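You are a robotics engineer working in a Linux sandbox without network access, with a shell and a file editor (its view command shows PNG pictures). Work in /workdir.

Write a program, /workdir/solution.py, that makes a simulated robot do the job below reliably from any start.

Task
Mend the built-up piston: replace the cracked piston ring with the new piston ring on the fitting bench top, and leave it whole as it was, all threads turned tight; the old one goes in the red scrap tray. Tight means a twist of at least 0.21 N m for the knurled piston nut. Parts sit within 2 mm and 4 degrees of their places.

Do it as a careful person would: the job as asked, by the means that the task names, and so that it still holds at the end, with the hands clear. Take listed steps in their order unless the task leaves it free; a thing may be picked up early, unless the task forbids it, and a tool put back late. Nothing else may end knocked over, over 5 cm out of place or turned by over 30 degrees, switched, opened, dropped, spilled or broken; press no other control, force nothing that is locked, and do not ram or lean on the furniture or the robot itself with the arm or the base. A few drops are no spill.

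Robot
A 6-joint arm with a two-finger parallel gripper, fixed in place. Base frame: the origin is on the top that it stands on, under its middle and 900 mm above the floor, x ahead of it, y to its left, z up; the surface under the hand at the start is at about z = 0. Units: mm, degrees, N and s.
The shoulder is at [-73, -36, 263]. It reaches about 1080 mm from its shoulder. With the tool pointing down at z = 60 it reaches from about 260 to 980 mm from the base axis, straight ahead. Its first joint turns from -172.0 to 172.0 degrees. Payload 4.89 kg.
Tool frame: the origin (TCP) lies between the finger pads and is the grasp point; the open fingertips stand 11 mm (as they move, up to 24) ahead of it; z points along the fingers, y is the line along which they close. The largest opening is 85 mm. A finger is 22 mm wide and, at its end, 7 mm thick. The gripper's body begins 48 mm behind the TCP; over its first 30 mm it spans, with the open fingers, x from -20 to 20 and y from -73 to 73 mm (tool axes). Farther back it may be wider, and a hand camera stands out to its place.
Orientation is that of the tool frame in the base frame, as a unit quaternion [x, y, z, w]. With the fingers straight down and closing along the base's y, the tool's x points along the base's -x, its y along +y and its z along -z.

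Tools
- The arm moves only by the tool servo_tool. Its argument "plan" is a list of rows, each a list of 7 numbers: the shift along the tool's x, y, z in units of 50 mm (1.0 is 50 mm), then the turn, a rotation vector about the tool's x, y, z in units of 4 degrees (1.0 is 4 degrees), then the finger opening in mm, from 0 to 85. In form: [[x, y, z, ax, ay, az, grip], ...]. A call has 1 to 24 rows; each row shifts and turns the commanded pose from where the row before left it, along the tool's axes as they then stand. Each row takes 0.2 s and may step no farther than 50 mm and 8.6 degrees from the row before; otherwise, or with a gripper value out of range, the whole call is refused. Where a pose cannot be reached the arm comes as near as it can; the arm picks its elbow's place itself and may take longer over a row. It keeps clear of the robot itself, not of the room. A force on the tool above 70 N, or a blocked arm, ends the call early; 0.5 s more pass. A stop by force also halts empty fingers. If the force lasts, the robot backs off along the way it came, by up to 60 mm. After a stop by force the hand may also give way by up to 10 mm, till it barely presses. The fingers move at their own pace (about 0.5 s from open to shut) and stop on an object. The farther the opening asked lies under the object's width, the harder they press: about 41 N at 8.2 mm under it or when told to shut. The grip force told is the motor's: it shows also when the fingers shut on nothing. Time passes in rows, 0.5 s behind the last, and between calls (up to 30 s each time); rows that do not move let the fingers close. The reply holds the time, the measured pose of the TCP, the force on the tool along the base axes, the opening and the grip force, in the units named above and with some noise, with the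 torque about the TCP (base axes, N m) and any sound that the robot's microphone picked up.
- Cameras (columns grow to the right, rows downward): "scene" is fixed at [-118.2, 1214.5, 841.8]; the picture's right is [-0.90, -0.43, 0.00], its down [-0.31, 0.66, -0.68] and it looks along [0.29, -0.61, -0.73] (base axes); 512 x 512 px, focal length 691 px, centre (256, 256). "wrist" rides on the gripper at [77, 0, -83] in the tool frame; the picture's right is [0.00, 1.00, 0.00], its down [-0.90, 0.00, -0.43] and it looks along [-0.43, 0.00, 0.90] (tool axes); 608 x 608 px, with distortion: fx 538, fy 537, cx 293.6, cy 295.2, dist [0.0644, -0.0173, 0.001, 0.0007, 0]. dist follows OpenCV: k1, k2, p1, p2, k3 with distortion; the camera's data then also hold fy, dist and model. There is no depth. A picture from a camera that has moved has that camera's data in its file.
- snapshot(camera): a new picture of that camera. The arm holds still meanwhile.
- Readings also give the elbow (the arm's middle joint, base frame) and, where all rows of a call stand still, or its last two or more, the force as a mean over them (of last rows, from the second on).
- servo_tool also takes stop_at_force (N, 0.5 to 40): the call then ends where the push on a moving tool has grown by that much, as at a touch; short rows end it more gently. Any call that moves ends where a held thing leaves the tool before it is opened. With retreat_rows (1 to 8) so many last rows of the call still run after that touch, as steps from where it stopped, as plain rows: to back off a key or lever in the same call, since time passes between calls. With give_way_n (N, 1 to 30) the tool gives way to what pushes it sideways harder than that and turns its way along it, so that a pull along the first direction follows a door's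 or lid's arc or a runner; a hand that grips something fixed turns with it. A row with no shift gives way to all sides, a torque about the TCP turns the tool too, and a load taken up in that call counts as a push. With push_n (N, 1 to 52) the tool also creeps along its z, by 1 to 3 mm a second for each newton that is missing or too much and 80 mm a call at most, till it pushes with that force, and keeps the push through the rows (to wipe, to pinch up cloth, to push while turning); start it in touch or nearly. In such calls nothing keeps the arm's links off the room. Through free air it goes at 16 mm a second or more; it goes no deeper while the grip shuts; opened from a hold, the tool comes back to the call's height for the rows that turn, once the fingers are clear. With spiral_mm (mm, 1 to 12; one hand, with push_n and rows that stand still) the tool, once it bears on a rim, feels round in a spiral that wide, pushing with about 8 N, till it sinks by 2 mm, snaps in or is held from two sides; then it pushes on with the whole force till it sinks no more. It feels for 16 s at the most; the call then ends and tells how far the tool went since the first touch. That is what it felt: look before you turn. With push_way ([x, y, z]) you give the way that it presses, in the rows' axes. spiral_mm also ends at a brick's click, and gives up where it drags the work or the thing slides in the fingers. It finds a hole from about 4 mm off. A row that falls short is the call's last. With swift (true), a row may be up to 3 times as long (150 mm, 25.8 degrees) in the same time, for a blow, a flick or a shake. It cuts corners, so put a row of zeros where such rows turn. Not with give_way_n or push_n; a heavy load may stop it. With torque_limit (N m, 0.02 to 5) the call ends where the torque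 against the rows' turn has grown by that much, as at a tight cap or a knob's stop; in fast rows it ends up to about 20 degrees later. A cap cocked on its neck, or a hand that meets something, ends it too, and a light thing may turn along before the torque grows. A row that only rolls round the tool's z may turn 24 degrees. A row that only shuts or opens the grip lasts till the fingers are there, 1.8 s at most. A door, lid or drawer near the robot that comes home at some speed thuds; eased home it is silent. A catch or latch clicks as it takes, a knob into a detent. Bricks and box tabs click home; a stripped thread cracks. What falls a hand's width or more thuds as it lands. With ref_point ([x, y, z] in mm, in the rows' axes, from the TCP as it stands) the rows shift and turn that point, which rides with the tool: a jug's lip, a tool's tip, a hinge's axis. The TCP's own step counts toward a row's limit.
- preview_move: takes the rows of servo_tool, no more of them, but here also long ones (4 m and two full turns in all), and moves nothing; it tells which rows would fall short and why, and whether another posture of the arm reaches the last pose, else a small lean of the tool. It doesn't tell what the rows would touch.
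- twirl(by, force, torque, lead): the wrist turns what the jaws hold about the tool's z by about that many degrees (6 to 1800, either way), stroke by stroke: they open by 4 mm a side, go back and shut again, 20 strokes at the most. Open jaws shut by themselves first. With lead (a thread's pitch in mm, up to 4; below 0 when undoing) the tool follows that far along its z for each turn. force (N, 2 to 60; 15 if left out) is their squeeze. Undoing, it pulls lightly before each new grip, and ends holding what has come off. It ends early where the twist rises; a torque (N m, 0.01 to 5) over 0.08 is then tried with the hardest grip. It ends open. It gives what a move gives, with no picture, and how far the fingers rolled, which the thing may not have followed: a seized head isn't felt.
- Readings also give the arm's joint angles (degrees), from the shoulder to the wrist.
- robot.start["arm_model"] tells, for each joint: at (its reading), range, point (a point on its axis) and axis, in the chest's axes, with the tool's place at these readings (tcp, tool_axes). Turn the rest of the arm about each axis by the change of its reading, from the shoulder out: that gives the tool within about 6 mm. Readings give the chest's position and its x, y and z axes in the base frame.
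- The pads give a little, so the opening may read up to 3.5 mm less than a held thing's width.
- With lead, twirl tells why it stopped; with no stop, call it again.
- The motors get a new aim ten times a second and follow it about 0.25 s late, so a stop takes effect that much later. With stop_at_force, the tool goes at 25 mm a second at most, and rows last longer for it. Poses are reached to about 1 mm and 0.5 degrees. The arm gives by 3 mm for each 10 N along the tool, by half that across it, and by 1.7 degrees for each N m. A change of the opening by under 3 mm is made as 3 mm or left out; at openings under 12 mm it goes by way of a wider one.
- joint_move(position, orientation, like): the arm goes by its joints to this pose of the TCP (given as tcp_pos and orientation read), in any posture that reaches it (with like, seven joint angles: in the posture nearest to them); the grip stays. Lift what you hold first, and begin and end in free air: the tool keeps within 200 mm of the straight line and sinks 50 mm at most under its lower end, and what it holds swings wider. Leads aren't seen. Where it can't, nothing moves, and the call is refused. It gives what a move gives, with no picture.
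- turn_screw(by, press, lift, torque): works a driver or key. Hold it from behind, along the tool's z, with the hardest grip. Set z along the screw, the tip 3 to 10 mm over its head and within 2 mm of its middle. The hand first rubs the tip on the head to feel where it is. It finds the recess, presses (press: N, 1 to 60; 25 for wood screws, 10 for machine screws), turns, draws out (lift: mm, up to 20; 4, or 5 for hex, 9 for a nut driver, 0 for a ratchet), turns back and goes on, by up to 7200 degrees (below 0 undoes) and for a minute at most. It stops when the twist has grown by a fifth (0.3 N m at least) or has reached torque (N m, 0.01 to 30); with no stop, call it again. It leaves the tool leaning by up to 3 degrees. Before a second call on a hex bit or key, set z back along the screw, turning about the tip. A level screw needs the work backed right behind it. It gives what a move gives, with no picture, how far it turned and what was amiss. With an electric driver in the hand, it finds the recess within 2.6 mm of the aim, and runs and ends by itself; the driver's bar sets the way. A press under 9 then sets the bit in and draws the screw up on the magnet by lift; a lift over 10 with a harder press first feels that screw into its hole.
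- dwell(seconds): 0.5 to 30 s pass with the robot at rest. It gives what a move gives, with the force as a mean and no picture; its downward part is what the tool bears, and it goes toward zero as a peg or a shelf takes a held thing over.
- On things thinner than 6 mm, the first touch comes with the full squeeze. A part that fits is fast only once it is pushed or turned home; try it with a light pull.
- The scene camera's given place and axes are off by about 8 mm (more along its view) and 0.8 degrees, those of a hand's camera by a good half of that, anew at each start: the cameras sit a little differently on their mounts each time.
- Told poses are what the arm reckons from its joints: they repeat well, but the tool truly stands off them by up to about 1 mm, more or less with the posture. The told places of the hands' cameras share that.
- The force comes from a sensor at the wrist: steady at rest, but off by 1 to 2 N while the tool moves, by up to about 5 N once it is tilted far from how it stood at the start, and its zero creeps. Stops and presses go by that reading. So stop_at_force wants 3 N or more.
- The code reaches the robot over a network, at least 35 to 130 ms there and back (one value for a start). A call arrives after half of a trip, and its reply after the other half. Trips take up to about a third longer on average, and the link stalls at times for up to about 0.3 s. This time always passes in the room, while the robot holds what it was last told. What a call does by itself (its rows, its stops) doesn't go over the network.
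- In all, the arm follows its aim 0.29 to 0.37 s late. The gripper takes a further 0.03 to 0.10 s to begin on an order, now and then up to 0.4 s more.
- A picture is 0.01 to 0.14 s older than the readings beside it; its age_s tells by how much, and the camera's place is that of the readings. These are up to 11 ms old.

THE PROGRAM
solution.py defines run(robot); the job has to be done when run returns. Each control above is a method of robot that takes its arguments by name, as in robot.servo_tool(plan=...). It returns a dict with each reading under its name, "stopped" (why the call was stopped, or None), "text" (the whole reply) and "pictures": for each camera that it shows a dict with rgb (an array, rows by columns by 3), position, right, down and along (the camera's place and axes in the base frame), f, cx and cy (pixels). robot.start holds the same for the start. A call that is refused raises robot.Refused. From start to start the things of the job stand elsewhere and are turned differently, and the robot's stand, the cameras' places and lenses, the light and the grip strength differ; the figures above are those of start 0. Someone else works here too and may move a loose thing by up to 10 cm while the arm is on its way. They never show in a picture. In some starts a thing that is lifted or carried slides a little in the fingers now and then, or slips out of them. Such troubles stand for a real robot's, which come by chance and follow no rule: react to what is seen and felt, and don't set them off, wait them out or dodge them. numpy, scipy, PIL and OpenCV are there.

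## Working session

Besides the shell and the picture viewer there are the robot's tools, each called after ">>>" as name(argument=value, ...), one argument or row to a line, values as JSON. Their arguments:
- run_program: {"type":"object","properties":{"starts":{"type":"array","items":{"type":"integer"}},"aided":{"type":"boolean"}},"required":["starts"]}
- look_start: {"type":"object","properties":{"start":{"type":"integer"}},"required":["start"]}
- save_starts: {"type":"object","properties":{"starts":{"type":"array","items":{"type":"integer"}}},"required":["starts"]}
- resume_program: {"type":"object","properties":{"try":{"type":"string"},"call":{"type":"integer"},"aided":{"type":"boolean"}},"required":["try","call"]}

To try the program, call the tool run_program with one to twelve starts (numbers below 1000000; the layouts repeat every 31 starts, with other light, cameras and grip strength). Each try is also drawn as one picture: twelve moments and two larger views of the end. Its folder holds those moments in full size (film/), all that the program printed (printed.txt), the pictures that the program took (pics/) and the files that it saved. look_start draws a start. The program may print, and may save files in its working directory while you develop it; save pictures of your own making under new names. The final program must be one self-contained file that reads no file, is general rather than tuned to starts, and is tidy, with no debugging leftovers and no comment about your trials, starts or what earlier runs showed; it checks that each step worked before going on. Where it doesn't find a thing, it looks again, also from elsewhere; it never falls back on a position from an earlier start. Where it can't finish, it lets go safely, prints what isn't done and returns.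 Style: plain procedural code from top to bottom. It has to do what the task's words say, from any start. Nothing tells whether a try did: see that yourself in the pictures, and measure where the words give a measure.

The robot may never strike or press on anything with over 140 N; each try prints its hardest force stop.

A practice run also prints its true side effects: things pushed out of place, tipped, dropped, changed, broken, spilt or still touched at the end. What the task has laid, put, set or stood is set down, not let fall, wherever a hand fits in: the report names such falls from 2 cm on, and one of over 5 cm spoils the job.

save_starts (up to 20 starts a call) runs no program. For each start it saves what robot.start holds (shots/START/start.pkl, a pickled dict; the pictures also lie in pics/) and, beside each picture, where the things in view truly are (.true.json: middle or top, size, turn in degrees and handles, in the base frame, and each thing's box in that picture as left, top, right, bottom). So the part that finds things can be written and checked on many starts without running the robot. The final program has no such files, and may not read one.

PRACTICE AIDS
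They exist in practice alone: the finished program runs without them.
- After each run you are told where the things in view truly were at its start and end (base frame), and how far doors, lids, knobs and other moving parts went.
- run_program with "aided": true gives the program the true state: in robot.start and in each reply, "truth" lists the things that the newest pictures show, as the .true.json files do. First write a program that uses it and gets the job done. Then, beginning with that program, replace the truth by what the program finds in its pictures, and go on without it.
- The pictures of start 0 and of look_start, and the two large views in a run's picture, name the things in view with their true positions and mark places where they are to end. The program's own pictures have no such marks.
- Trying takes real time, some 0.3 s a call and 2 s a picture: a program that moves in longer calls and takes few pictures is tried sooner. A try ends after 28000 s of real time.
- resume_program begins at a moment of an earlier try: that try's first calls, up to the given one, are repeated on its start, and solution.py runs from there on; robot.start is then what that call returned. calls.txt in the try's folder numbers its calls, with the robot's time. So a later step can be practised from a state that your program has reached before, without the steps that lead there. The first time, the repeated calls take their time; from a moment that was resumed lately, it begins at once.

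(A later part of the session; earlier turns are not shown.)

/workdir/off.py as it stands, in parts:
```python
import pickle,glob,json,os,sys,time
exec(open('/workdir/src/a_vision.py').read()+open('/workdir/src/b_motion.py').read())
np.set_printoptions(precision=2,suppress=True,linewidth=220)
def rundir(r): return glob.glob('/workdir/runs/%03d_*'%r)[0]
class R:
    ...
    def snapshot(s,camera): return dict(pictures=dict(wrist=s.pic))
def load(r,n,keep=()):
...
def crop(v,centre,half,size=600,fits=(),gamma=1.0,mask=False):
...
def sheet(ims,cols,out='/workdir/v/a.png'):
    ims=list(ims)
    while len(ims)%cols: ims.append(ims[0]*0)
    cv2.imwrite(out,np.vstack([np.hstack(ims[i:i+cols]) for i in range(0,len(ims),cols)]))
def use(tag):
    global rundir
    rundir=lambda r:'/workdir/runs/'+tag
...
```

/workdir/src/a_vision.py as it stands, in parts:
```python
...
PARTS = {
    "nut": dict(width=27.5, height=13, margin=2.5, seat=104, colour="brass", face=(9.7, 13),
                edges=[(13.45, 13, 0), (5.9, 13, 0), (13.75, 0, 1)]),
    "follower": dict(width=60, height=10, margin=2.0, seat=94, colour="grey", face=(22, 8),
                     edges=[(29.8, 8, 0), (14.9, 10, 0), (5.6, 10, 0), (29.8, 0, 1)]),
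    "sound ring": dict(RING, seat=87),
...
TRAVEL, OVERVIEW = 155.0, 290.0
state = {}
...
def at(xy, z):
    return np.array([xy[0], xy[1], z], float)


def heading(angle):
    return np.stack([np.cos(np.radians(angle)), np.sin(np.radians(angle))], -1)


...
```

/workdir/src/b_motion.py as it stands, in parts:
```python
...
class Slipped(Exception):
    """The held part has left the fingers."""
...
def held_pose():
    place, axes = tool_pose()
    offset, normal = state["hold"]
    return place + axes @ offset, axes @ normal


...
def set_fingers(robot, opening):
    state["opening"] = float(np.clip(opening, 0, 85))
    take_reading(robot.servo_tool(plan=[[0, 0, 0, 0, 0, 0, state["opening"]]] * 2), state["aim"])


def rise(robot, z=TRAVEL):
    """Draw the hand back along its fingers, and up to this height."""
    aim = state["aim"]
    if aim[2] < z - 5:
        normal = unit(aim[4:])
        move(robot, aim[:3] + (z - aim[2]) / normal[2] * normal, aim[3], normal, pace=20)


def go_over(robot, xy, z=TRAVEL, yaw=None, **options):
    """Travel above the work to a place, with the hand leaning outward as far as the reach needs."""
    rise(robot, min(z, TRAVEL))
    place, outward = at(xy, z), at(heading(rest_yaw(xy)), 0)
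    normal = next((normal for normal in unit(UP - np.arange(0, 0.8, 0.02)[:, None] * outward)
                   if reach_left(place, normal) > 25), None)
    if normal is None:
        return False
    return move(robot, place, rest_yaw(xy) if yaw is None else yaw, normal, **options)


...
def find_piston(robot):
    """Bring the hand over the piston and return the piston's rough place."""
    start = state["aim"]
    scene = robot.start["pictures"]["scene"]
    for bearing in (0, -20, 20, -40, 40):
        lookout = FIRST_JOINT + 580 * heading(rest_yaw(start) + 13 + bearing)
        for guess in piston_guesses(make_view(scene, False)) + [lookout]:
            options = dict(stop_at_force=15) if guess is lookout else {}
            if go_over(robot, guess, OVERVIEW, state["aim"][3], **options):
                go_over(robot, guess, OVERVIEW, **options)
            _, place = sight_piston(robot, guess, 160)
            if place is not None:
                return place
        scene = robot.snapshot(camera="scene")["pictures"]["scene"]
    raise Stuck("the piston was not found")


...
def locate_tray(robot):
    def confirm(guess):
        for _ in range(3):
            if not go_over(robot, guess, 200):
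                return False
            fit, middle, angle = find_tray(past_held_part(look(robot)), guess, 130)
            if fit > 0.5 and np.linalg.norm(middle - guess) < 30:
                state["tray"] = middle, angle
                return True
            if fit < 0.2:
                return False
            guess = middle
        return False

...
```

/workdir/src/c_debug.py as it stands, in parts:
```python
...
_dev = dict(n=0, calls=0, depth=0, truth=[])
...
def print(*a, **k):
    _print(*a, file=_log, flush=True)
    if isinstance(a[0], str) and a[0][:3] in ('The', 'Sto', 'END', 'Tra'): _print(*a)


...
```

View /workdir/v/a.png

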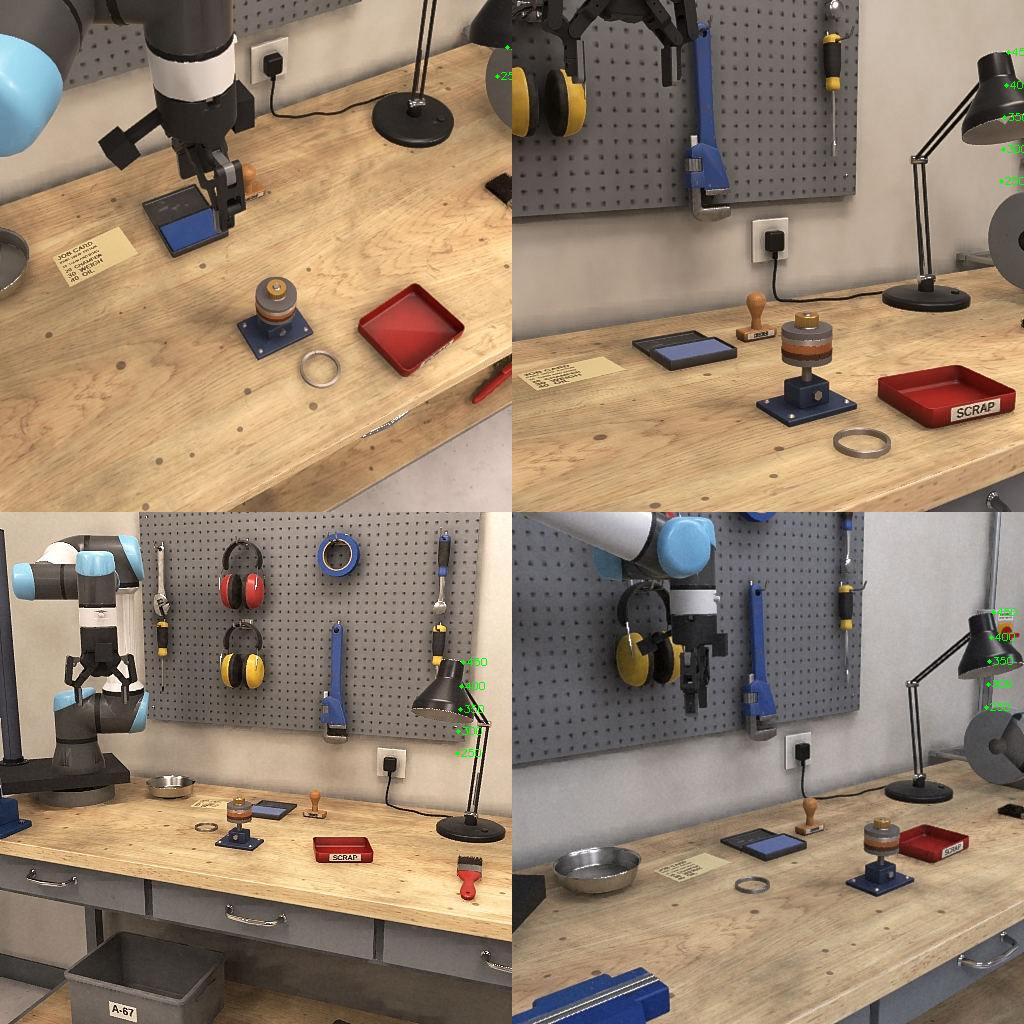

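```bash
cd /workdir && python3 - <<'E'
b=open('src/b_motion.py').read()
def rep(s,old,new):
    assert s.count(old)==1,(s.count(old),old)
    return s.replace(old,new)
b=rep(b,'''def go_over(robot, xy, z=TRAVEL, yaw=None, **options):
    """Travel above the work to a place, with the hand leaning outward as far as the reach needs."""
    rise(robot, min(z, TRAVEL))
''','''def go_over(robot, xy, z=TRAVEL, yaw=None, wary=False):
    """Travel above the work to a place, leaning outward as far as the reach needs, and warily far from the piston."""
    rise(robot, min(z, TRAVEL))
    wary = wary or ("axis" in state and np.linalg.norm(xy[:2] - state["axis"]) > 270)
    options = dict(stop_at_force=7) if wary else {}
''')
b=rep(b,'''            options = dict(stop_at_force=15) if guess is lookout else {}
            if go_over(robot, guess, OVERVIEW, state["aim"][3], **options):
                go_over(robot, guess, OVERVIEW, **options)
''','''            if go_over(robot, guess, OVERVIEW, state["aim"][3], wary=guess is lookout):
                go_over(robot, guess, OVERVIEW, wary=guess is lookout)
''')
b=rep(b,'if not go_over(robot, guess, 200):','if not go_over(robot, guess, 185):')
open('src/b_motion.py','w').write(b)
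E
cat > src/d_fault.py <<'E'


# ---------------------------------------------------------------- DEV ONLY: deliberate drops to practise recovery
_fault = dict(done=set(), rng=None)
def _inject(fname):
    f = globals()[fname]
    def g(robot):
        name = state['held']
        if _fault['rng'] is None: _fault['rng'] = np.random.default_rng(int(robot.start['pictures']['scene']['rgb'].astype(int).sum()) + SALT)
        rng = _fault['rng']
        key = (name, fname)
        if key not in _fault['done'] and name in WHICH and fname in WHEN:
            _fault['done'].add(key)
            r = rng.uniform(*SPAN)
            centre = state['axis'] if MODE == 'piston' else state['tray'][0]
            if MODE == 'part':
                others = [p for k, p in state['where'].items() if k != name and p[2] < 3]
                if not others: return f(robot)
                centre = others[rng.integers(len(others))][:2]
            xy = centre + r * heading(rng.uniform(0, 360))
            go_over(robot, xy)
            state['where'][name], state['held'] = held_pose()[0], None
            set_fingers(robot, PARTS[name]['width'] + 6)
            robot.dwell(seconds=1.0)
            t = robot.robot.snapshot(camera='scene'); _dev['calls'] += 1
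            pickle.dump({}, open('s%03d.pkl' % _dev['n'], 'wb')); _dev['n'] += 1
            rel = lambda c: (np.array(c) - at(state['axis'], 0)).round().astype(int).tolist()
            key = {'nut': 'knurled', 'follower': 'follower', 'spacer': 'spacer', 'cracked ring': 'cracked'}.get(name, 'piston ring')
            print('DROP', name, fname, 'r %.0f' % r, [(rel(x['centre']), x['tilt']) for x in t.get('truth') or [] if (key in x['name'] if key != 'piston ring' else x['name'] == key)])
            raise Slipped(name)
        return f(robot)
    globals()[fname] = g
for _n in ('put_on_bench', 'put_on_piston', 'put_in_tray'): _inject(_n)
E
cat > build.sh <<'E'
#!/bin/sh
cd /workdir
if [ "$1" = final ]; then cat src/a_vision.py src/b_motion.py > solution.py
elif [ "$1" = fault ]; then cat src/a_vision.py src/b_motion.py src/c_debug.py src/d_fault.py > solution.py; echo "$2" >> solution.py
else cat src/a_vision.py src/b_motion.py src/c_debug.py > solution.py; fi
python3 -m py_compile solution.py && wc -l solution.py
E
sed -i "s/a\[0\]\[:3\] in ('The', 'Sto', 'END', 'Tra')/(a[0][:3] in ('Sto', 'END', 'Tra') or 'mended' in a[0])/" src/c_debug.py
./build.sh fault "SALT=1; MODE='piston'; SPAN=(0,45); WHICH=list(PARTS); WHEN=('put_on_bench','put_on_piston','put_in_tray')"
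```

```text
1158 solution.py
```

>>> run_program(
  starts=[0,1,2,4,6,13,15,18],
  aided=true,
)

```text
start 0: the program ran to its end; ended at 326 s after 74 calls; force stops 0; side effects: none; picture: runs/013_start0/film.png
truly, at the start (base frame, mm): piston ring middle [36.0, 708.0, 4.0], turned 40.0 degrees; bronze spacer ring middle [144.0, 670.0, 82.0], turned 90.0 degrees; piston ring middle [144.0, 670.0, 90.0], turned 90.0 degrees; piston follower middle [144.0, 670.0, 99.0], turned 90.0 degrees; knurled piston nut middle [144.0, 670.0, 110.0], turned 90.0 degrees; cracked piston ring middle [144.0, 670.0, 74.0], turned 90.0 degrees; scrap tray top [204.0, 914.0, 4.0], turned 115.0 degrees; ear defenders middle [-296.0, 490.0, 418.0], turned -90.0 degrees; steel parts dish middle [-176.0, 300.0, 21.0], turned 90.0 degrees; job card middle [-136.0, 470.0, 0.0], turned 96.0 degrees; ink pad middle [-136.0, 640.0, 8.0], turned 90.0 degrees
truly, at the end (base frame, mm): piston ring middle [36.0, 708.0, 4.0], turned 40.0 degrees; bronze spacer ring middle [144.0, 670.0, 82.0], turned 90.0 degrees; piston ring middle [144.0, 670.0, 91.0], turned 90.0 degrees; piston follower middle [144.0, 670.0, 99.0], turned 90.0 degrees; knurled piston nut middle [90.0, 680.0, 13.0], turned 69.0 degrees; cracked piston ring middle [144.0, 670.0, 74.0], turned 90.0 degrees; scrap tray top [204.0, 914.0, 4.0], turned 115.0 degrees; red scrap tray middle [204.0, 914.0, 13.0], turned 115.0 degrees; ink pad middle [-136.0, 640.0, 8.0], turned 90.0 degrees; rubber stamp middle [-136.0, 770.0, 39.0], turned 90.0 degrees; job card middle [-136.0, 470.0, 0.0], turned 96.0 degrees
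Stopped: the nut was not found. Not done: take off the nut; take off the follower; take off the sound ring; take off the spacer; put the cracked ring in the tray; fit the new ring; fit the spacer; fit the sound ring; fit the follower; fit and tighten the nut.
END t 325.8 calls 74 pics 29 cpu 47.366069681

start 1: the program ran to its end; ended at 350 s after 92 calls; force stops 0; side effects: none; picture: runs/013_start1/film.png
truly, at the start (base frame, mm): piston ring middle [74.0, 366.0, 4.0], turned 53.0 degrees; bronze spacer ring middle [94.0, 570.0, 82.0], turned 90.0 degrees; piston ring middle [94.0, 570.0, 90.0], turned 90.0 degrees; piston follower middle [94.0, 570.0, 99.0], turned 90.0 degrees; knurled piston nut middle [94.0, 570.0, 110.0], turned 90.0 degrees; cracked piston ring middle [94.0, 570.0, 74.0], turned 90.0 degrees; scrap tray top [154.0, 784.0, 4.0], turned 106.0 degrees; red scrap tray middle [154.0, 784.0, 13.0], turned 106.0 degrees
truly, at the end (base frame, mm): piston ring middle [74.0, 366.0, 4.0], turned 53.0 degrees; bronze spacer ring middle [94.0, 569.0, 82.0], turned 90.0 degrees; piston ring middle [94.0, 569.0, 91.0], turned 90.0 degrees; piston follower middle [133.0, 651.0, 5.0], turned -180.0 degrees; knurled piston nut middle [180.0, 656.0, 7.0], turned 50.0 degrees; cracked piston ring middle [94.0, 570.0, 74.0], turned 90.0 degrees; scrap tray top [154.0, 784.0, 4.0], turned 106.0 degrees; red scrap tray middle [154.0, 784.0, 13.0], turned 106.0 degrees; ink pad middle [-186.0, 540.0, 8.0], turned 90.0 degrees; rubber stamp middle [-186.0, 670.0, 39.0], turned 90.0 degrees; second fitting bench drawer middle [82.0, 673.0, -122.0], slid to 0.0 (shut 0.0, open 445.0); job card middle [-186.0, 370.0, 0.0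], turned 96.0 degrees
truly, parts that move: second fitting bench drawer slides from 0 (shut) to 445 (open) mm: 0 at the start, 0 to 0 on the way, 0 at the end; left fitting bench drawer slides from 0 (shut) to 445 (open) mm: 0 at the start, 0 to 0 on the way, 0 at the end
Stopped: the follower was not found. Not done: take off the follower; take off the sound ring; take off the spacer; put the cracked ring in the tray; fit the new ring; fit the spacer; fit the sound ring; fit the follower; fit and tighten the nut.
END t 349.9 calls 92 pics 34 cpu 54.061729

start 2: the program ran to its end; ended at 529 s after 200 calls; force stops 0; side effects: none; picture: runs/013_start2/film.png
truly, at the start (base frame, mm): piston ring middle [572.0, -45.0, 4.0], turned -114.0 degrees; bronze spacer ring middle [670.0, -144.0, 82.0], turned 0.0 degrees; piston ring middle [670.0, -144.0, 90.0], turned 0.0 degrees; piston follower middle [670.0, -144.0, 99.0], turned 0.0 degrees; knurled piston nut middle [670.0, -144.0, 110.0], turned 0.0 degrees; cracked piston ring middle [670.0, -144.0, 74.0], turned 0.0 degrees; scrap tray top [865.0, -214.0, 4.0], turned -37.0 degrees; pipe wrench middle [770.0, 303.0, 341.0], turned -71.0 degrees; job card middle [470.0, 136.0, 0.0], turned 6.0 degrees; ink pad middle [640.0, 136.0, 8.0], turned 0.0 degrees; steel parts dish middle [300.0, 176.0, 21.0], turned 0.0 degrees; rubber stamp middle [770.0, 136.0, 39.0], turned 0.0 degrees
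truly, at the end (base frame, mm): piston ring middle [676.0, -139.0, 90.0], turned -119.0 degrees; bronze spacer ring middle [652.0, -274.0, 5.0], turned -18.0 degrees; piston ring middle [712.0, -12.0, 4.0], turned 30.0 degrees; piston follower middle [580.0, -245.0, 5.0], turned -11.0 degrees; knurled piston nut middle [754.0, -110.0, 7.0], turned -174.0 degrees; cracked piston ring middle [866.0, -213.0, 8.0], turned 45.0 degrees; scrap tray top [865.0, -214.0, 4.0], turned -37.0 degrees; red scrap tray middle [865.0, -214.0, 13.0], turned -37.0 degrees; ink pad middle [640.0, 136.0, 8.0], turned 0.0 degrees; rubber stamp middle [770.0, 136.0, 39.0], turned 0.0 degrees; second fitting bench drawer middle [773.0, -132.0, -122.0], slid to 0.0 (shut 0.0, open 445.0); job card middle [470.0, 136.0, 0.0], turned 6.0 degrees
truly, parts that move: second fitting bench drawer slides from 0 (shut) to 445 (open) mm: 0 at the start, 0 to 0 on the way, 0 at the end; left fitting bench drawer slides from 0 (shut) to 445 (open) mm: 0 at the start, 0 to 0 on the way, 0 at the end
Stopped: the new ring was not found. Not done: fit the new ring; fit the spacer; fit the sound ring; fit the follower; fit and tighten the nut.
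END t 529.2 calls 200 pics 54 cpu 61.919813164

start 4: the program ran to its end; ended at 545 s after 215 calls; force stops 0; side effects: none; picture: runs/013_start4/film.png
truly, at the start (base frame, mm): piston ring middle [257.0, 612.0, 4.0], turned 107.0 degrees; bronze spacer ring middle [144.0, 621.0, 82.0], turned 90.0 degrees; piston ring middle [144.0, 621.0, 90.0], turned 90.0 degrees; piston follower middle [144.0, 621.0, 99.0], turned 90.0 degrees; knurled piston nut middle [144.0, 621.0, 110.0], turned 90.0 degrees; cracked piston ring middle [144.0, 621.0, 73.0], turned 90.0 degrees; scrap tray top [227.0, 767.0, 4.0], turned 82.0 degrees; ear defenders middle [-296.0, 441.0, 418.0], turned -90.0 degrees
truly, at the end (base frame, mm): piston ring middle [257.0, 612.0, 4.0], turned 107.0 degrees; bronze spacer ring middle [129.0, 547.0, 9.0], turned -86.0 degrees; piston ring middle [24.0, 686.0, 4.0], turned 102.0 degrees; piston follower middle [114.0, 488.0, 5.0], turned -58.0 degrees; knurled piston nut middle [182.0, 673.0, 12.0], turned -66.0 degrees; cracked piston ring middle [157.0, 619.0, 88.0], turned 85.0 degrees; scrap tray top [227.0, 767.0, 4.0], turned 82.0 degrees; red scrap tray middle [227.0, 767.0, 13.0], turned 82.0 degrees; ink pad middle [-136.0, 591.0, 8.0], turned 90.0 degrees; rubber stamp middle [-136.0, 721.0, 39.0], turned 90.0 degrees; second fitting bench drawer middle [133.0, 724.0, -123.0], slid to 0.0 (shut 0.0, open 445.0); job card middle [-136.0, 421.0, 0.0], turned 96.0 degrees
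truly, parts that move: second fitting bench drawer slides from 0 (shut) to 445 (open) mm: 0 at the start, 0 to 0 on the way, 0 at the end
Stopped: the cracked ring was not found. Not done: put the cracked ring in the tray; fit the new ring; fit the spacer; fit the sound ring; fit the follower; fit and tighten the nut.
END t 544.7 calls 215 pics 70 cpu 78.91672889

start 6: the program ran to its end; ended at 360 s after 104 calls; force stops 0; side effects: none; picture: runs/013_start6/film.png
truly, at the start (base frame, mm): piston ring middle [429.0, 266.0, 4.0], turned 160.0 degrees; bronze spacer ring middle [574.0, 303.0, 82.0], turned 45.0 degrees; piston ring middle [574.0, 303.0, 91.0], turned 45.0 degrees; piston follower middle [574.0, 303.0, 99.0], turned 45.0 degrees; knurled piston nut middle [574.0, 303.0, 110.0], turned 45.0 degrees; cracked piston ring middle [574.0, 303.0, 74.0], turned 45.0 degrees
truly, at the end (base frame, mm): piston ring middle [429.0, 266.0, 4.0], turned 160.0 degrees; bronze spacer ring middle [573.0, 302.0, 82.0], turned 45.0 degrees; piston ring middle [586.0, 310.0, 89.0], turned 54.0 degrees; piston follower middle [516.0, 421.0, 5.0], turned 11.0 degrees; knurled piston nut middle [541.0, 248.0, 11.0], turned 156.0 degrees; cracked piston ring middle [574.0, 303.0, 74.0], turned 45.0 degrees; red scrap tray middle [736.0, 496.0, 13.0], turned 68.0 degrees; ink pad middle [355.0, 479.0, 8.0], turned 45.0 degrees; rubber stamp middle [447.0, 571.0, 39.0], turned 45.0 degrees; second fitting bench drawer middle [639.0, 384.0, -122.0], slid to 0.0 (shut 0.0, open 445.0); job card middle [235.0, 359.0, 0.0], turned 51.0 degrees
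truly, parts that move: second fitting bench drawer slides from 0 (shut) to 445 (open) mm: 0 at the start, 0 to 0 on the way, 0 at the end; left fitting bench drawer slides from 0 (shut) to 445 (open) mm: 0 at the start, 0 to 0 on the way, 0 at the end
Stopped: the sound ring was not found. Not done: take off the sound ring; take off the spacer; put the cracked ring in the tray; fit the new ring; fit the spacer; fit the sound ring; fit the follower; fit and tighten the nut.
END t 360.2 calls 104 pics 36 cpu 53.123292792

start 13: the program ran to its end; ended at 352 s after 88 calls; force stops 0; side effects: none; picture: runs/013_start13/film.png
truly, at the start (base frame, mm): piston ring middle [1.0, 448.0, 3.0], turned -131.0 degrees; bronze spacer ring middle [144.0, 570.0, 82.0], turned 90.0 degrees; piston ring middle [144.0, 570.0, 90.0], turned 90.0 degrees; piston follower middle [144.0, 570.0, 99.0], turned 90.0 degrees; knurled piston nut middle [144.0, 570.0, 110.0], turned 90.0 degrees; cracked piston ring middle [144.0, 570.0, 73.0], turned 90.0 degrees; scrap tray top [101.0, 709.0, 4.0], turned 84.0 degrees; pipe wrench middle [-304.0, 670.0, 341.0], turned 19.0 degrees; ear defenders middle [-296.0, 390.0, 418.0], turned -90.0 degrees; rubber stamp middle [-137.0, 670.0, 39.0], turned 90.0 degrees; ink pad middle [-136.0, 540.0, 8.0], turned 90.0 degrees; job card middle [-136.0, 370.0, 0.0], turned 96.0 degrees; red scrap tray middle [101.0, 709.0, 13.0], turned 84.0 degrees
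truly, at the end (base frame, mm): piston ring middle [1.0, 448.0, 3.0], turned -131.0 degrees; bronze spacer ring middle [144.0, 570.0, 82.0], turned 90.0 degrees; piston ring middle [144.0, 570.0, 90.0], turned 90.0 degrees; piston follower middle [144.0, 570.0, 99.0], turned 90.0 degrees; knurled piston nut middle [138.0, 633.0, 14.0], turned 116.0 degrees; cracked piston ring middle [144.0, 570.0, 73.0], turned 90.0 degrees; scrap tray top [101.0, 715.0, 4.0], turned 87.0 degrees; red scrap tray middle [101.0, 715.0, 13.0], turned 87.0 degrees; ink pad middle [-136.0, 540.0, 8.0], turned 90.0 degrees; rubber stamp middle [-137.0, 670.0, 39.0], turned 90.0 degrees; job card middle [-136.0, 370.0, 0.0], turned 96.0 degrees
Stopped: the nut was not found. Not done: take off the nut; take off the follower; take off the sound ring; take off the spacer; put the cracked ring in the tray; fit the new ring; fit the spacer; fit the sound ring; fit the follower; fit and tighten the nut.
END t 352.0 calls 88 pics 36 cpu 55.884481459

start 15: the program ran to its end; ended at 454 s after 139 calls; force stops 0; side effects: stamp was pushed out of place; picture: runs/013_start15/film.png
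truly, at the start (base frame, mm): piston ring middle [371.0, 304.0, 4.0], turned 116.0 degrees; bronze spacer ring middle [539.0, 267.0, 82.0], turned 45.0 degrees; piston ring middle [539.0, 267.0, 91.0], turned 45.0 degrees; piston follower middle [539.0, 267.0, 99.0], turned 45.0 degrees; knurled piston nut middle [539.0, 267.0, 110.0], turned 45.0 degrees; cracked piston ring middle [539.0, 267.0, 74.0], turned 45.0 degrees; scrap tray top [701.0, 305.0, 4.0], turned 66.0 degrees
truly, at the end (base frame, mm): piston ring middle [371.0, 304.0, 4.0], turned 116.0 degrees; bronze spacer ring middle [539.0, 268.0, 82.0], turned 47.0 degrees; piston ring middle [524.0, 264.0, 90.0], turned 49.0 degrees; piston follower middle [458.0, 527.0, 5.0], turned 46.0 degrees; knurled piston nut middle [587.0, 205.0, 7.0], turned -3.0 degrees; cracked piston ring middle [539.0, 266.0, 74.0], turned 45.0 degrees; scrap tray top [701.0, 305.0, 4.0], turned 66.0 degrees; red scrap tray middle [701.0, 305.0, 13.0], turned 66.0 degrees; ink pad middle [320.0, 444.0, 8.0], turned 45.0 degrees; rubber stamp middle [397.0, 550.0, 39.0], turned 80.0 degrees; second fitting bench drawer middle [603.0, 348.0, -122.0], slid to 0.0 (shut 0.0, open 445.0)
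truly, parts that move: second fitting bench drawer slides from 0 (shut) to 445 (open) mm: 0 at the start, 0 to 0 on the way, 0 at the end
Stopped: the sound ring was not found. Not done: take off the sound ring; take off the spacer; put the cracked ring in the tray; fit the new ring; fit the spacer; fit the sound ring; fit the follower; fit and tighten the nut.
END t 453.9 calls 139 pics 53 cpu 70.006900669

start 18: the program ran to its end; ended at 591 s after 231 calls; force stops 0; side effects: ring new on the floor; picture: runs/013_start18/film.png
truly, at the start (base frame, mm): piston ring middle [643.0, -216.0, 4.0], turned 80.0 degrees; bronze spacer ring middle [520.0, -144.0, 82.0], turned 0.0 degrees; piston ring middle [520.0, -144.0, 90.0], turned 0.0 degrees; piston follower middle [520.0, -144.0, 99.0], turned 0.0 degrees; knurled piston nut middle [520.0, -144.0, 110.0], turned 0.0 degrees; cracked piston ring middle [520.0, -144.0, 74.0], turned 0.0 degrees
truly, at the end (base frame, mm): bronze spacer ring middle [539.0, 28.0, 5.0], turned 11.0 degrees; piston ring middle [617.0, 66.0, 4.0], turned -95.0 degrees; piston follower middle [587.0, -262.0, 5.0], turned 35.0 degrees; knurled piston nut middle [430.0, -245.0, 7.0], turned -25.0 degrees; cracked piston ring middle [734.0, -46.0, 8.0], turned -61.0 degrees; red scrap tray middle [735.0, -46.0, 13.0], turned 7.0 degrees; ink pad middle [490.0, 136.0, 8.0], turned 0.0 degrees; rubber stamp middle [624.0, 143.0, 39.0], turned -10.0 degrees; second fitting bench drawer middle [623.0, -132.0, -122.0], slid to 0.0 (shut 0.0, open 445.0)
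truly, parts that move: second fitting bench drawer slides from 0 (shut) to 445 (open) mm: 0 at the start, 0 to 0 on the way, 0 at the end; left fitting bench drawer slides from 0 (shut) to 445 (open) mm: 0 at the start, 0 to 0 on the way, 0 at the end
Stopped: the new ring was not found. Not done: fit the new ring; fit the spacer; fit the sound ring; fit the follower; fit and tighten the nut.
END t 590.9 calls 231 pics 75 cpu 80.987251507
```

```bash
cd /workdir; for d in runs/013_start*; do echo == $d; grep "DROP\|pick_up(.*->" $d/log.txt | sed 's/  */ /g; s/put_on_//' | cut -c1-120; done
```

```text
== runs/013_start0
 pick_up(nut [144.47 670.04 104.45] [0. 0. 1.]) -> True #15
DROP nut bench r 35 [([-54, 10, 13], 90)]
== runs/013_start1
 pick_up(nut [ 93.4 568.42 104.79] [0. 0. 1.]) -> True #15
DROP nut bench r 37 [([86, 87, 7], 0)]
 pick_up(follower [ 93.7 569.06 93.96] [0. 0. 1.]) -> True #19
DROP follower bench r 26 [([39, 82, 5], 180)]
== runs/013_start13
 pick_up(nut [143.88 568.85 103.81] [0. 0. 1.]) -> True #15
DROP nut bench r 24 [([-6, 64, 14], 77)]
== runs/013_start15
 pick_up(nut [538.88 266.67 104.15] [ 0. -0. 1.]) -> True #15
DROP nut bench r 25 [([48, -62, 7], 180)]
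 pick_up(follower [539.19 266.69 94. ] [ 0. -0. 1.]) -> True #20
DROP follower bench r 26 [([-81, 260, 5], 180)]
 pick_up(sound ring [539.32 265.65 86.45] [-0. -0. 1.]) -> True #32
DROP sound ring bench r 12 [([-168, 37, 4], 0), ([-15, -3, 90], 35)]
== runs/013_start18
 pick_up(nut [ 519.2 -145.04 104.43] [-0. -0. 1.]) -> True #15
DROP nut bench r 18 [([20, -7, 110], 7)]
 pick_up(nut [ 537.95 -152.87 103.46] [ 0.11 -0.04 0.99]) -> True #21
 pick_up(follower [ 519.62 -145.46 94.12] [ 0. -0. 1.]) -> True #24
DROP follower bench r 23 [([68, -117, 5], 180)]
 pick_up(sound ring [ 518.91 -144.89 86.81] [-0. 0. 1.]) -> True #29
DROP sound ring bench r 10 [([124, -71, 4], 0), ([98, 211, 4], 180)]
 pick_up(spacer [ 519.08 -146. 77.44] [ 0. -0. 1.]) -> True #47
DROP spacer bench r 27 [([20, 173, 5], 0)]
 pick_up(cracked ring [ 519.52 -145.58 70.88] [0. 0. 1.]) -> True #52
DROP cracked ring put_in_tray r 43 [([42, -46, 8], 171)]
 pick_up(cracked ring [ 559.98 -191.8 5.14] [ 0.07 -0.15 0.99]) -> True #58
 pick_up(new ring [ 642.86 -216.64 -0. ] [0. 0. 1.]) -> True #63
DROP new ring piston r 29 [([130, -1047, -870], 90), ([98, 211, 4], 180)]
== runs/013_start2
 pick_up(nut [ 669.46 -143.68 104.53] [ 0. -0. 1.]) -> True #15
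DROP nut bench r 15 [([84, 34, 7], 180)]
 pick_up(follower [ 669.86 -143.56 93.91] [ 0. -0. 1.]) -> True #20
DROP follower bench r 0 [([0, 0, 99], 0)]
 pick_up(follower [ 669.98 -143.48 94.01] [ 0. -0. 1.]) -> True #22
 pick_up(sound ring [ 670.17 -143.61 86.68] [-0. 0. 1.]) -> True #25
DROP sound ring bench r 13 [([-98, 99, 4], 0), ([0, 0, 91], 0)]
 pick_up(sound ring [ 670.34 -143.36 86.67] [-0. 0. 1.]) -> True #27
 pick_up(spacer [ 669.98 -144.63 77.28] [-0. 0. 1.]) -> True #30
DROP spacer bench r 26 [([-18, -130, 5], 180)]
 pick_up(cracked ring [ 669.73 -143.66 70.32] [0. 0. 1.]) -> True #35
DROP cracked ring put_in_tray r 4 [([0, 0, 74], 0)]
 pick_up(cracked ring [ 670.02 -143.86 70.46] [0. 0. 1.]) -> True #37
 pick_up(new ring [571.4 -44.89 -0. ] [0. 0. 1.]) -> True #42
DROP new ring piston r 15 [([6, 5, 90], 35), ([42, 132, 4], 0)]
== runs/013_start4
 pick_up(nut [143.45 619.85 104.1 ] [ 0. -0. 1.]) -> True #15
DROP nut bench r 26 [([39, 53, 12], 27)]
 pick_up(follower [143.5 619.68 94.17] [0. 0. 1.]) -> True #24
DROP follower bench r 15 [([50, -71, 7], 171)]
 pick_up(follower [191.6 549.32 3.54] [ 0.1 -0.18 0.98]) -> True #33
 pick_up(sound ring [142.75 620.55 86.64] [-0. -0. 1.]) -> True #36
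DROP sound ring bench r 0 [([114, -8, 4], 0), ([1, 1, 91], 0)]
 pick_up(sound ring [143.43 619.96 86.81] [-0. -0. 1.]) -> True #38
 pick_up(spacer [143.12 620.05 76.81] [0. 0. 1.]) -> True #41
DROP spacer bench r 23 [([-14, -73, 9], 171)]
 pick_up(cracked ring [143.45 620.07 70.65] [0. 0. 1.]) -> True #46
DROP cracked ring put_in_tray r 4 [([14, -1, 88], 42)]
== runs/013_start6
 pick_up(nut [572.67 302.6 104.95] [ 0. -0. 1.]) -> True #15
DROP nut bench r 40 [([-32, -55, 11], 161)]
 pick_up(follower [573.27 302.76 93.75] [ 0. -0. 1.]) -> True #19
DROP follower bench r 16 [([-57, 118, 5], 180)]
 pick_up(sound ring [573.81 302.03 86.3 ] [-0. 0. 1.]) -> True #24
DROP sound ring bench r 19 [([-144, -37, 4], 0), ([13, 7, 89], 36)]
```

```bash
cd /workdir && cat >> off.py <<'E'
KEY={'nut':'nut','follower':'follower','spacer':'spacer','cracked ring':'cracked ring','sound ring':'ring','new ring':'ring'}
def is_scene(n): return not pickle.load(open(f'{rundir(0)}/s{n:03d}.pkl','rb'))
E
for s in 0 1 2 4 6 13 15; do echo == $s; grep "DROP\|examine" runs/013_start$s/log.txt | sed 's/  */ /g; s/put_on_//; s/\[ /[/g' | grep -A3 "DROP" | grep -v "^--" | cut -c1-130 | tail -${N:-7}; done
```

```text
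== 0
DROP nut bench r 35 [([-54, 10, 13], 90)]
 examine(nut [144.37 670.36 94. ] True) -> None #20
 examine(nut [90.52 682.77 -0. ] True) -> None #23
== 1
DROP nut bench r 37 [([86, 87, 7], 0)]
 examine(nut [179.66 655.16 -0. ] True) -> ([179.5 654.95 -0. ], [0. 0. 1.]) #18
 examine(follower [93.71 569.02 94. ] False) -> ([93.7 569.06 93.96], [0. 0. 1.]) #19
DROP follower bench r 26 [([39, 82, 5], 180)]
 examine(follower [96.5 594.99 133.26] False) -> None #21
 examine(follower [93.71 569.02 94. ] True) -> None #25
 examine(follower [133.19 651.32 0. ] True) -> None #28
== 2
DROP cracked ring put_in_tray r 4 [([0, 0, 74], 0)]
 examine(cracked ring [669.15 -139.54 133.13] False) -> ([670.02 -143.86 70.46], [0. 0. 1.]) #37
 examine(cracked ring [865.86 -213.5 0. ] False) -> ([866.19 -212.72 4. ], [0. 0. 1.]) #40
 examine(new ring [571.54 -44.63 -0. ] False) -> ([571.4 -44.89 -0. ], [0. 0. 1.]) #42
DROP new ring piston r 15 [([6, 5, 90], 35), ([42, 132, 4], 0)]
 examine(new ring [683.83 -137.62 133.2 ] False) -> None #44
 examine(new ring [669.69 -143.54 94. ] True) -> None #48
== 4
 examine(spacer [142.02 596.88 133.81] False) -> None #43
 examine(spacer [128.37 547.12 0. ] True) -> ([128.43 546.06 -0. ], [0. 0. 1.]) #45
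 examine(cracked ring [143.42 619.71 70. ] False) -> ([143.45 620.07 70.65], [0. 0. 1.]) #46
DROP cracked ring put_in_tray r 4 [([14, -1, 88], 42)]
 examine(cracked ring [145.95 621.82 134.35] False) -> None #48
 examine(cracked ring [143.42 619.71 94. ] True) -> None #52
 examine(cracked ring [164.2 650.02 -0. ] True) -> None #56
== 6
DROP follower bench r 16 [([-57, 118, 5], 180)]
 examine(follower [565.29 316.71 134.15] False) -> None #21
 examine(follower [515.78 421.36 0. ] True) -> ([515.63 421.44 0. ], [0. 0. 1.]) #23
 examine(sound ring [573.15 302.73 87. ] False) -> ([573.81 302.03 86.3 ], [-0. 0. 1.]) #24
DROP sound ring bench r 19 [([-144, -37, 4], 0), ([13, 7, 89], 36)]
 examine(sound ring [591.65 309.94 134.2 ] False) -> None #26
 examine(sound ring [573.15 302.73 94. ] True) -> None #30
== 13
DROP nut bench r 24 [([-6, 64, 14], 77)]
 examine(nut [144.71 593.06 129.4 ] False) -> None #17
 examine(nut [143.68 568.83 94. ] True) -> None #21
 examine(nut [135.53 641.82 -0. ] True) -> None #25
== 15
 examine(follower [540.76 293.1 133.8 ] False) -> None #22
 examine(follower [539.09 266.94 94. ] True) -> None #26
 examine(follower [457.74 529.08 0. ] True) -> ([458.08 526.5 0. ], [0. 0. 1.]) #31
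DROP sound ring bench r 12 [([-168, 37, 4], 0), ([-15, -3, 90], 35)]
 examine(sound ring [527.37 263.17 134.05] False) -> None #34
 examine(sound ring [539.09 266.94 94. ] True) -> None #38
 examine(sound ring [533.52 235.36 -0. ] True) -> None #43
```

```bash
cd /workdir && cat > t13.py <<'E'
from off import *
ims=[]
for s,ns,rel in ((0,(17,21,23),(-54,10,13)),(1,(26,27,28),(39,82,5)),(6,(23,),(-57,118,5)),(15,(31,),(-81,260,5)),(2,(46,47,48),(6,5,90)),(4,(51,),(14,-1,88)),(13,(18,23,25),(-6,64,14)),(6,(29,),(13,7,89))):
    use(f'013_start{s}')
    for n in ns:
        v=load(0,n); v['tag']=f'{s}/{n}'; ims.append(crop(v,at(state['axis'],0)+rel,110,330))
sheet(ims,4)
E
python3 t13.py
```

```text
(no output)
```

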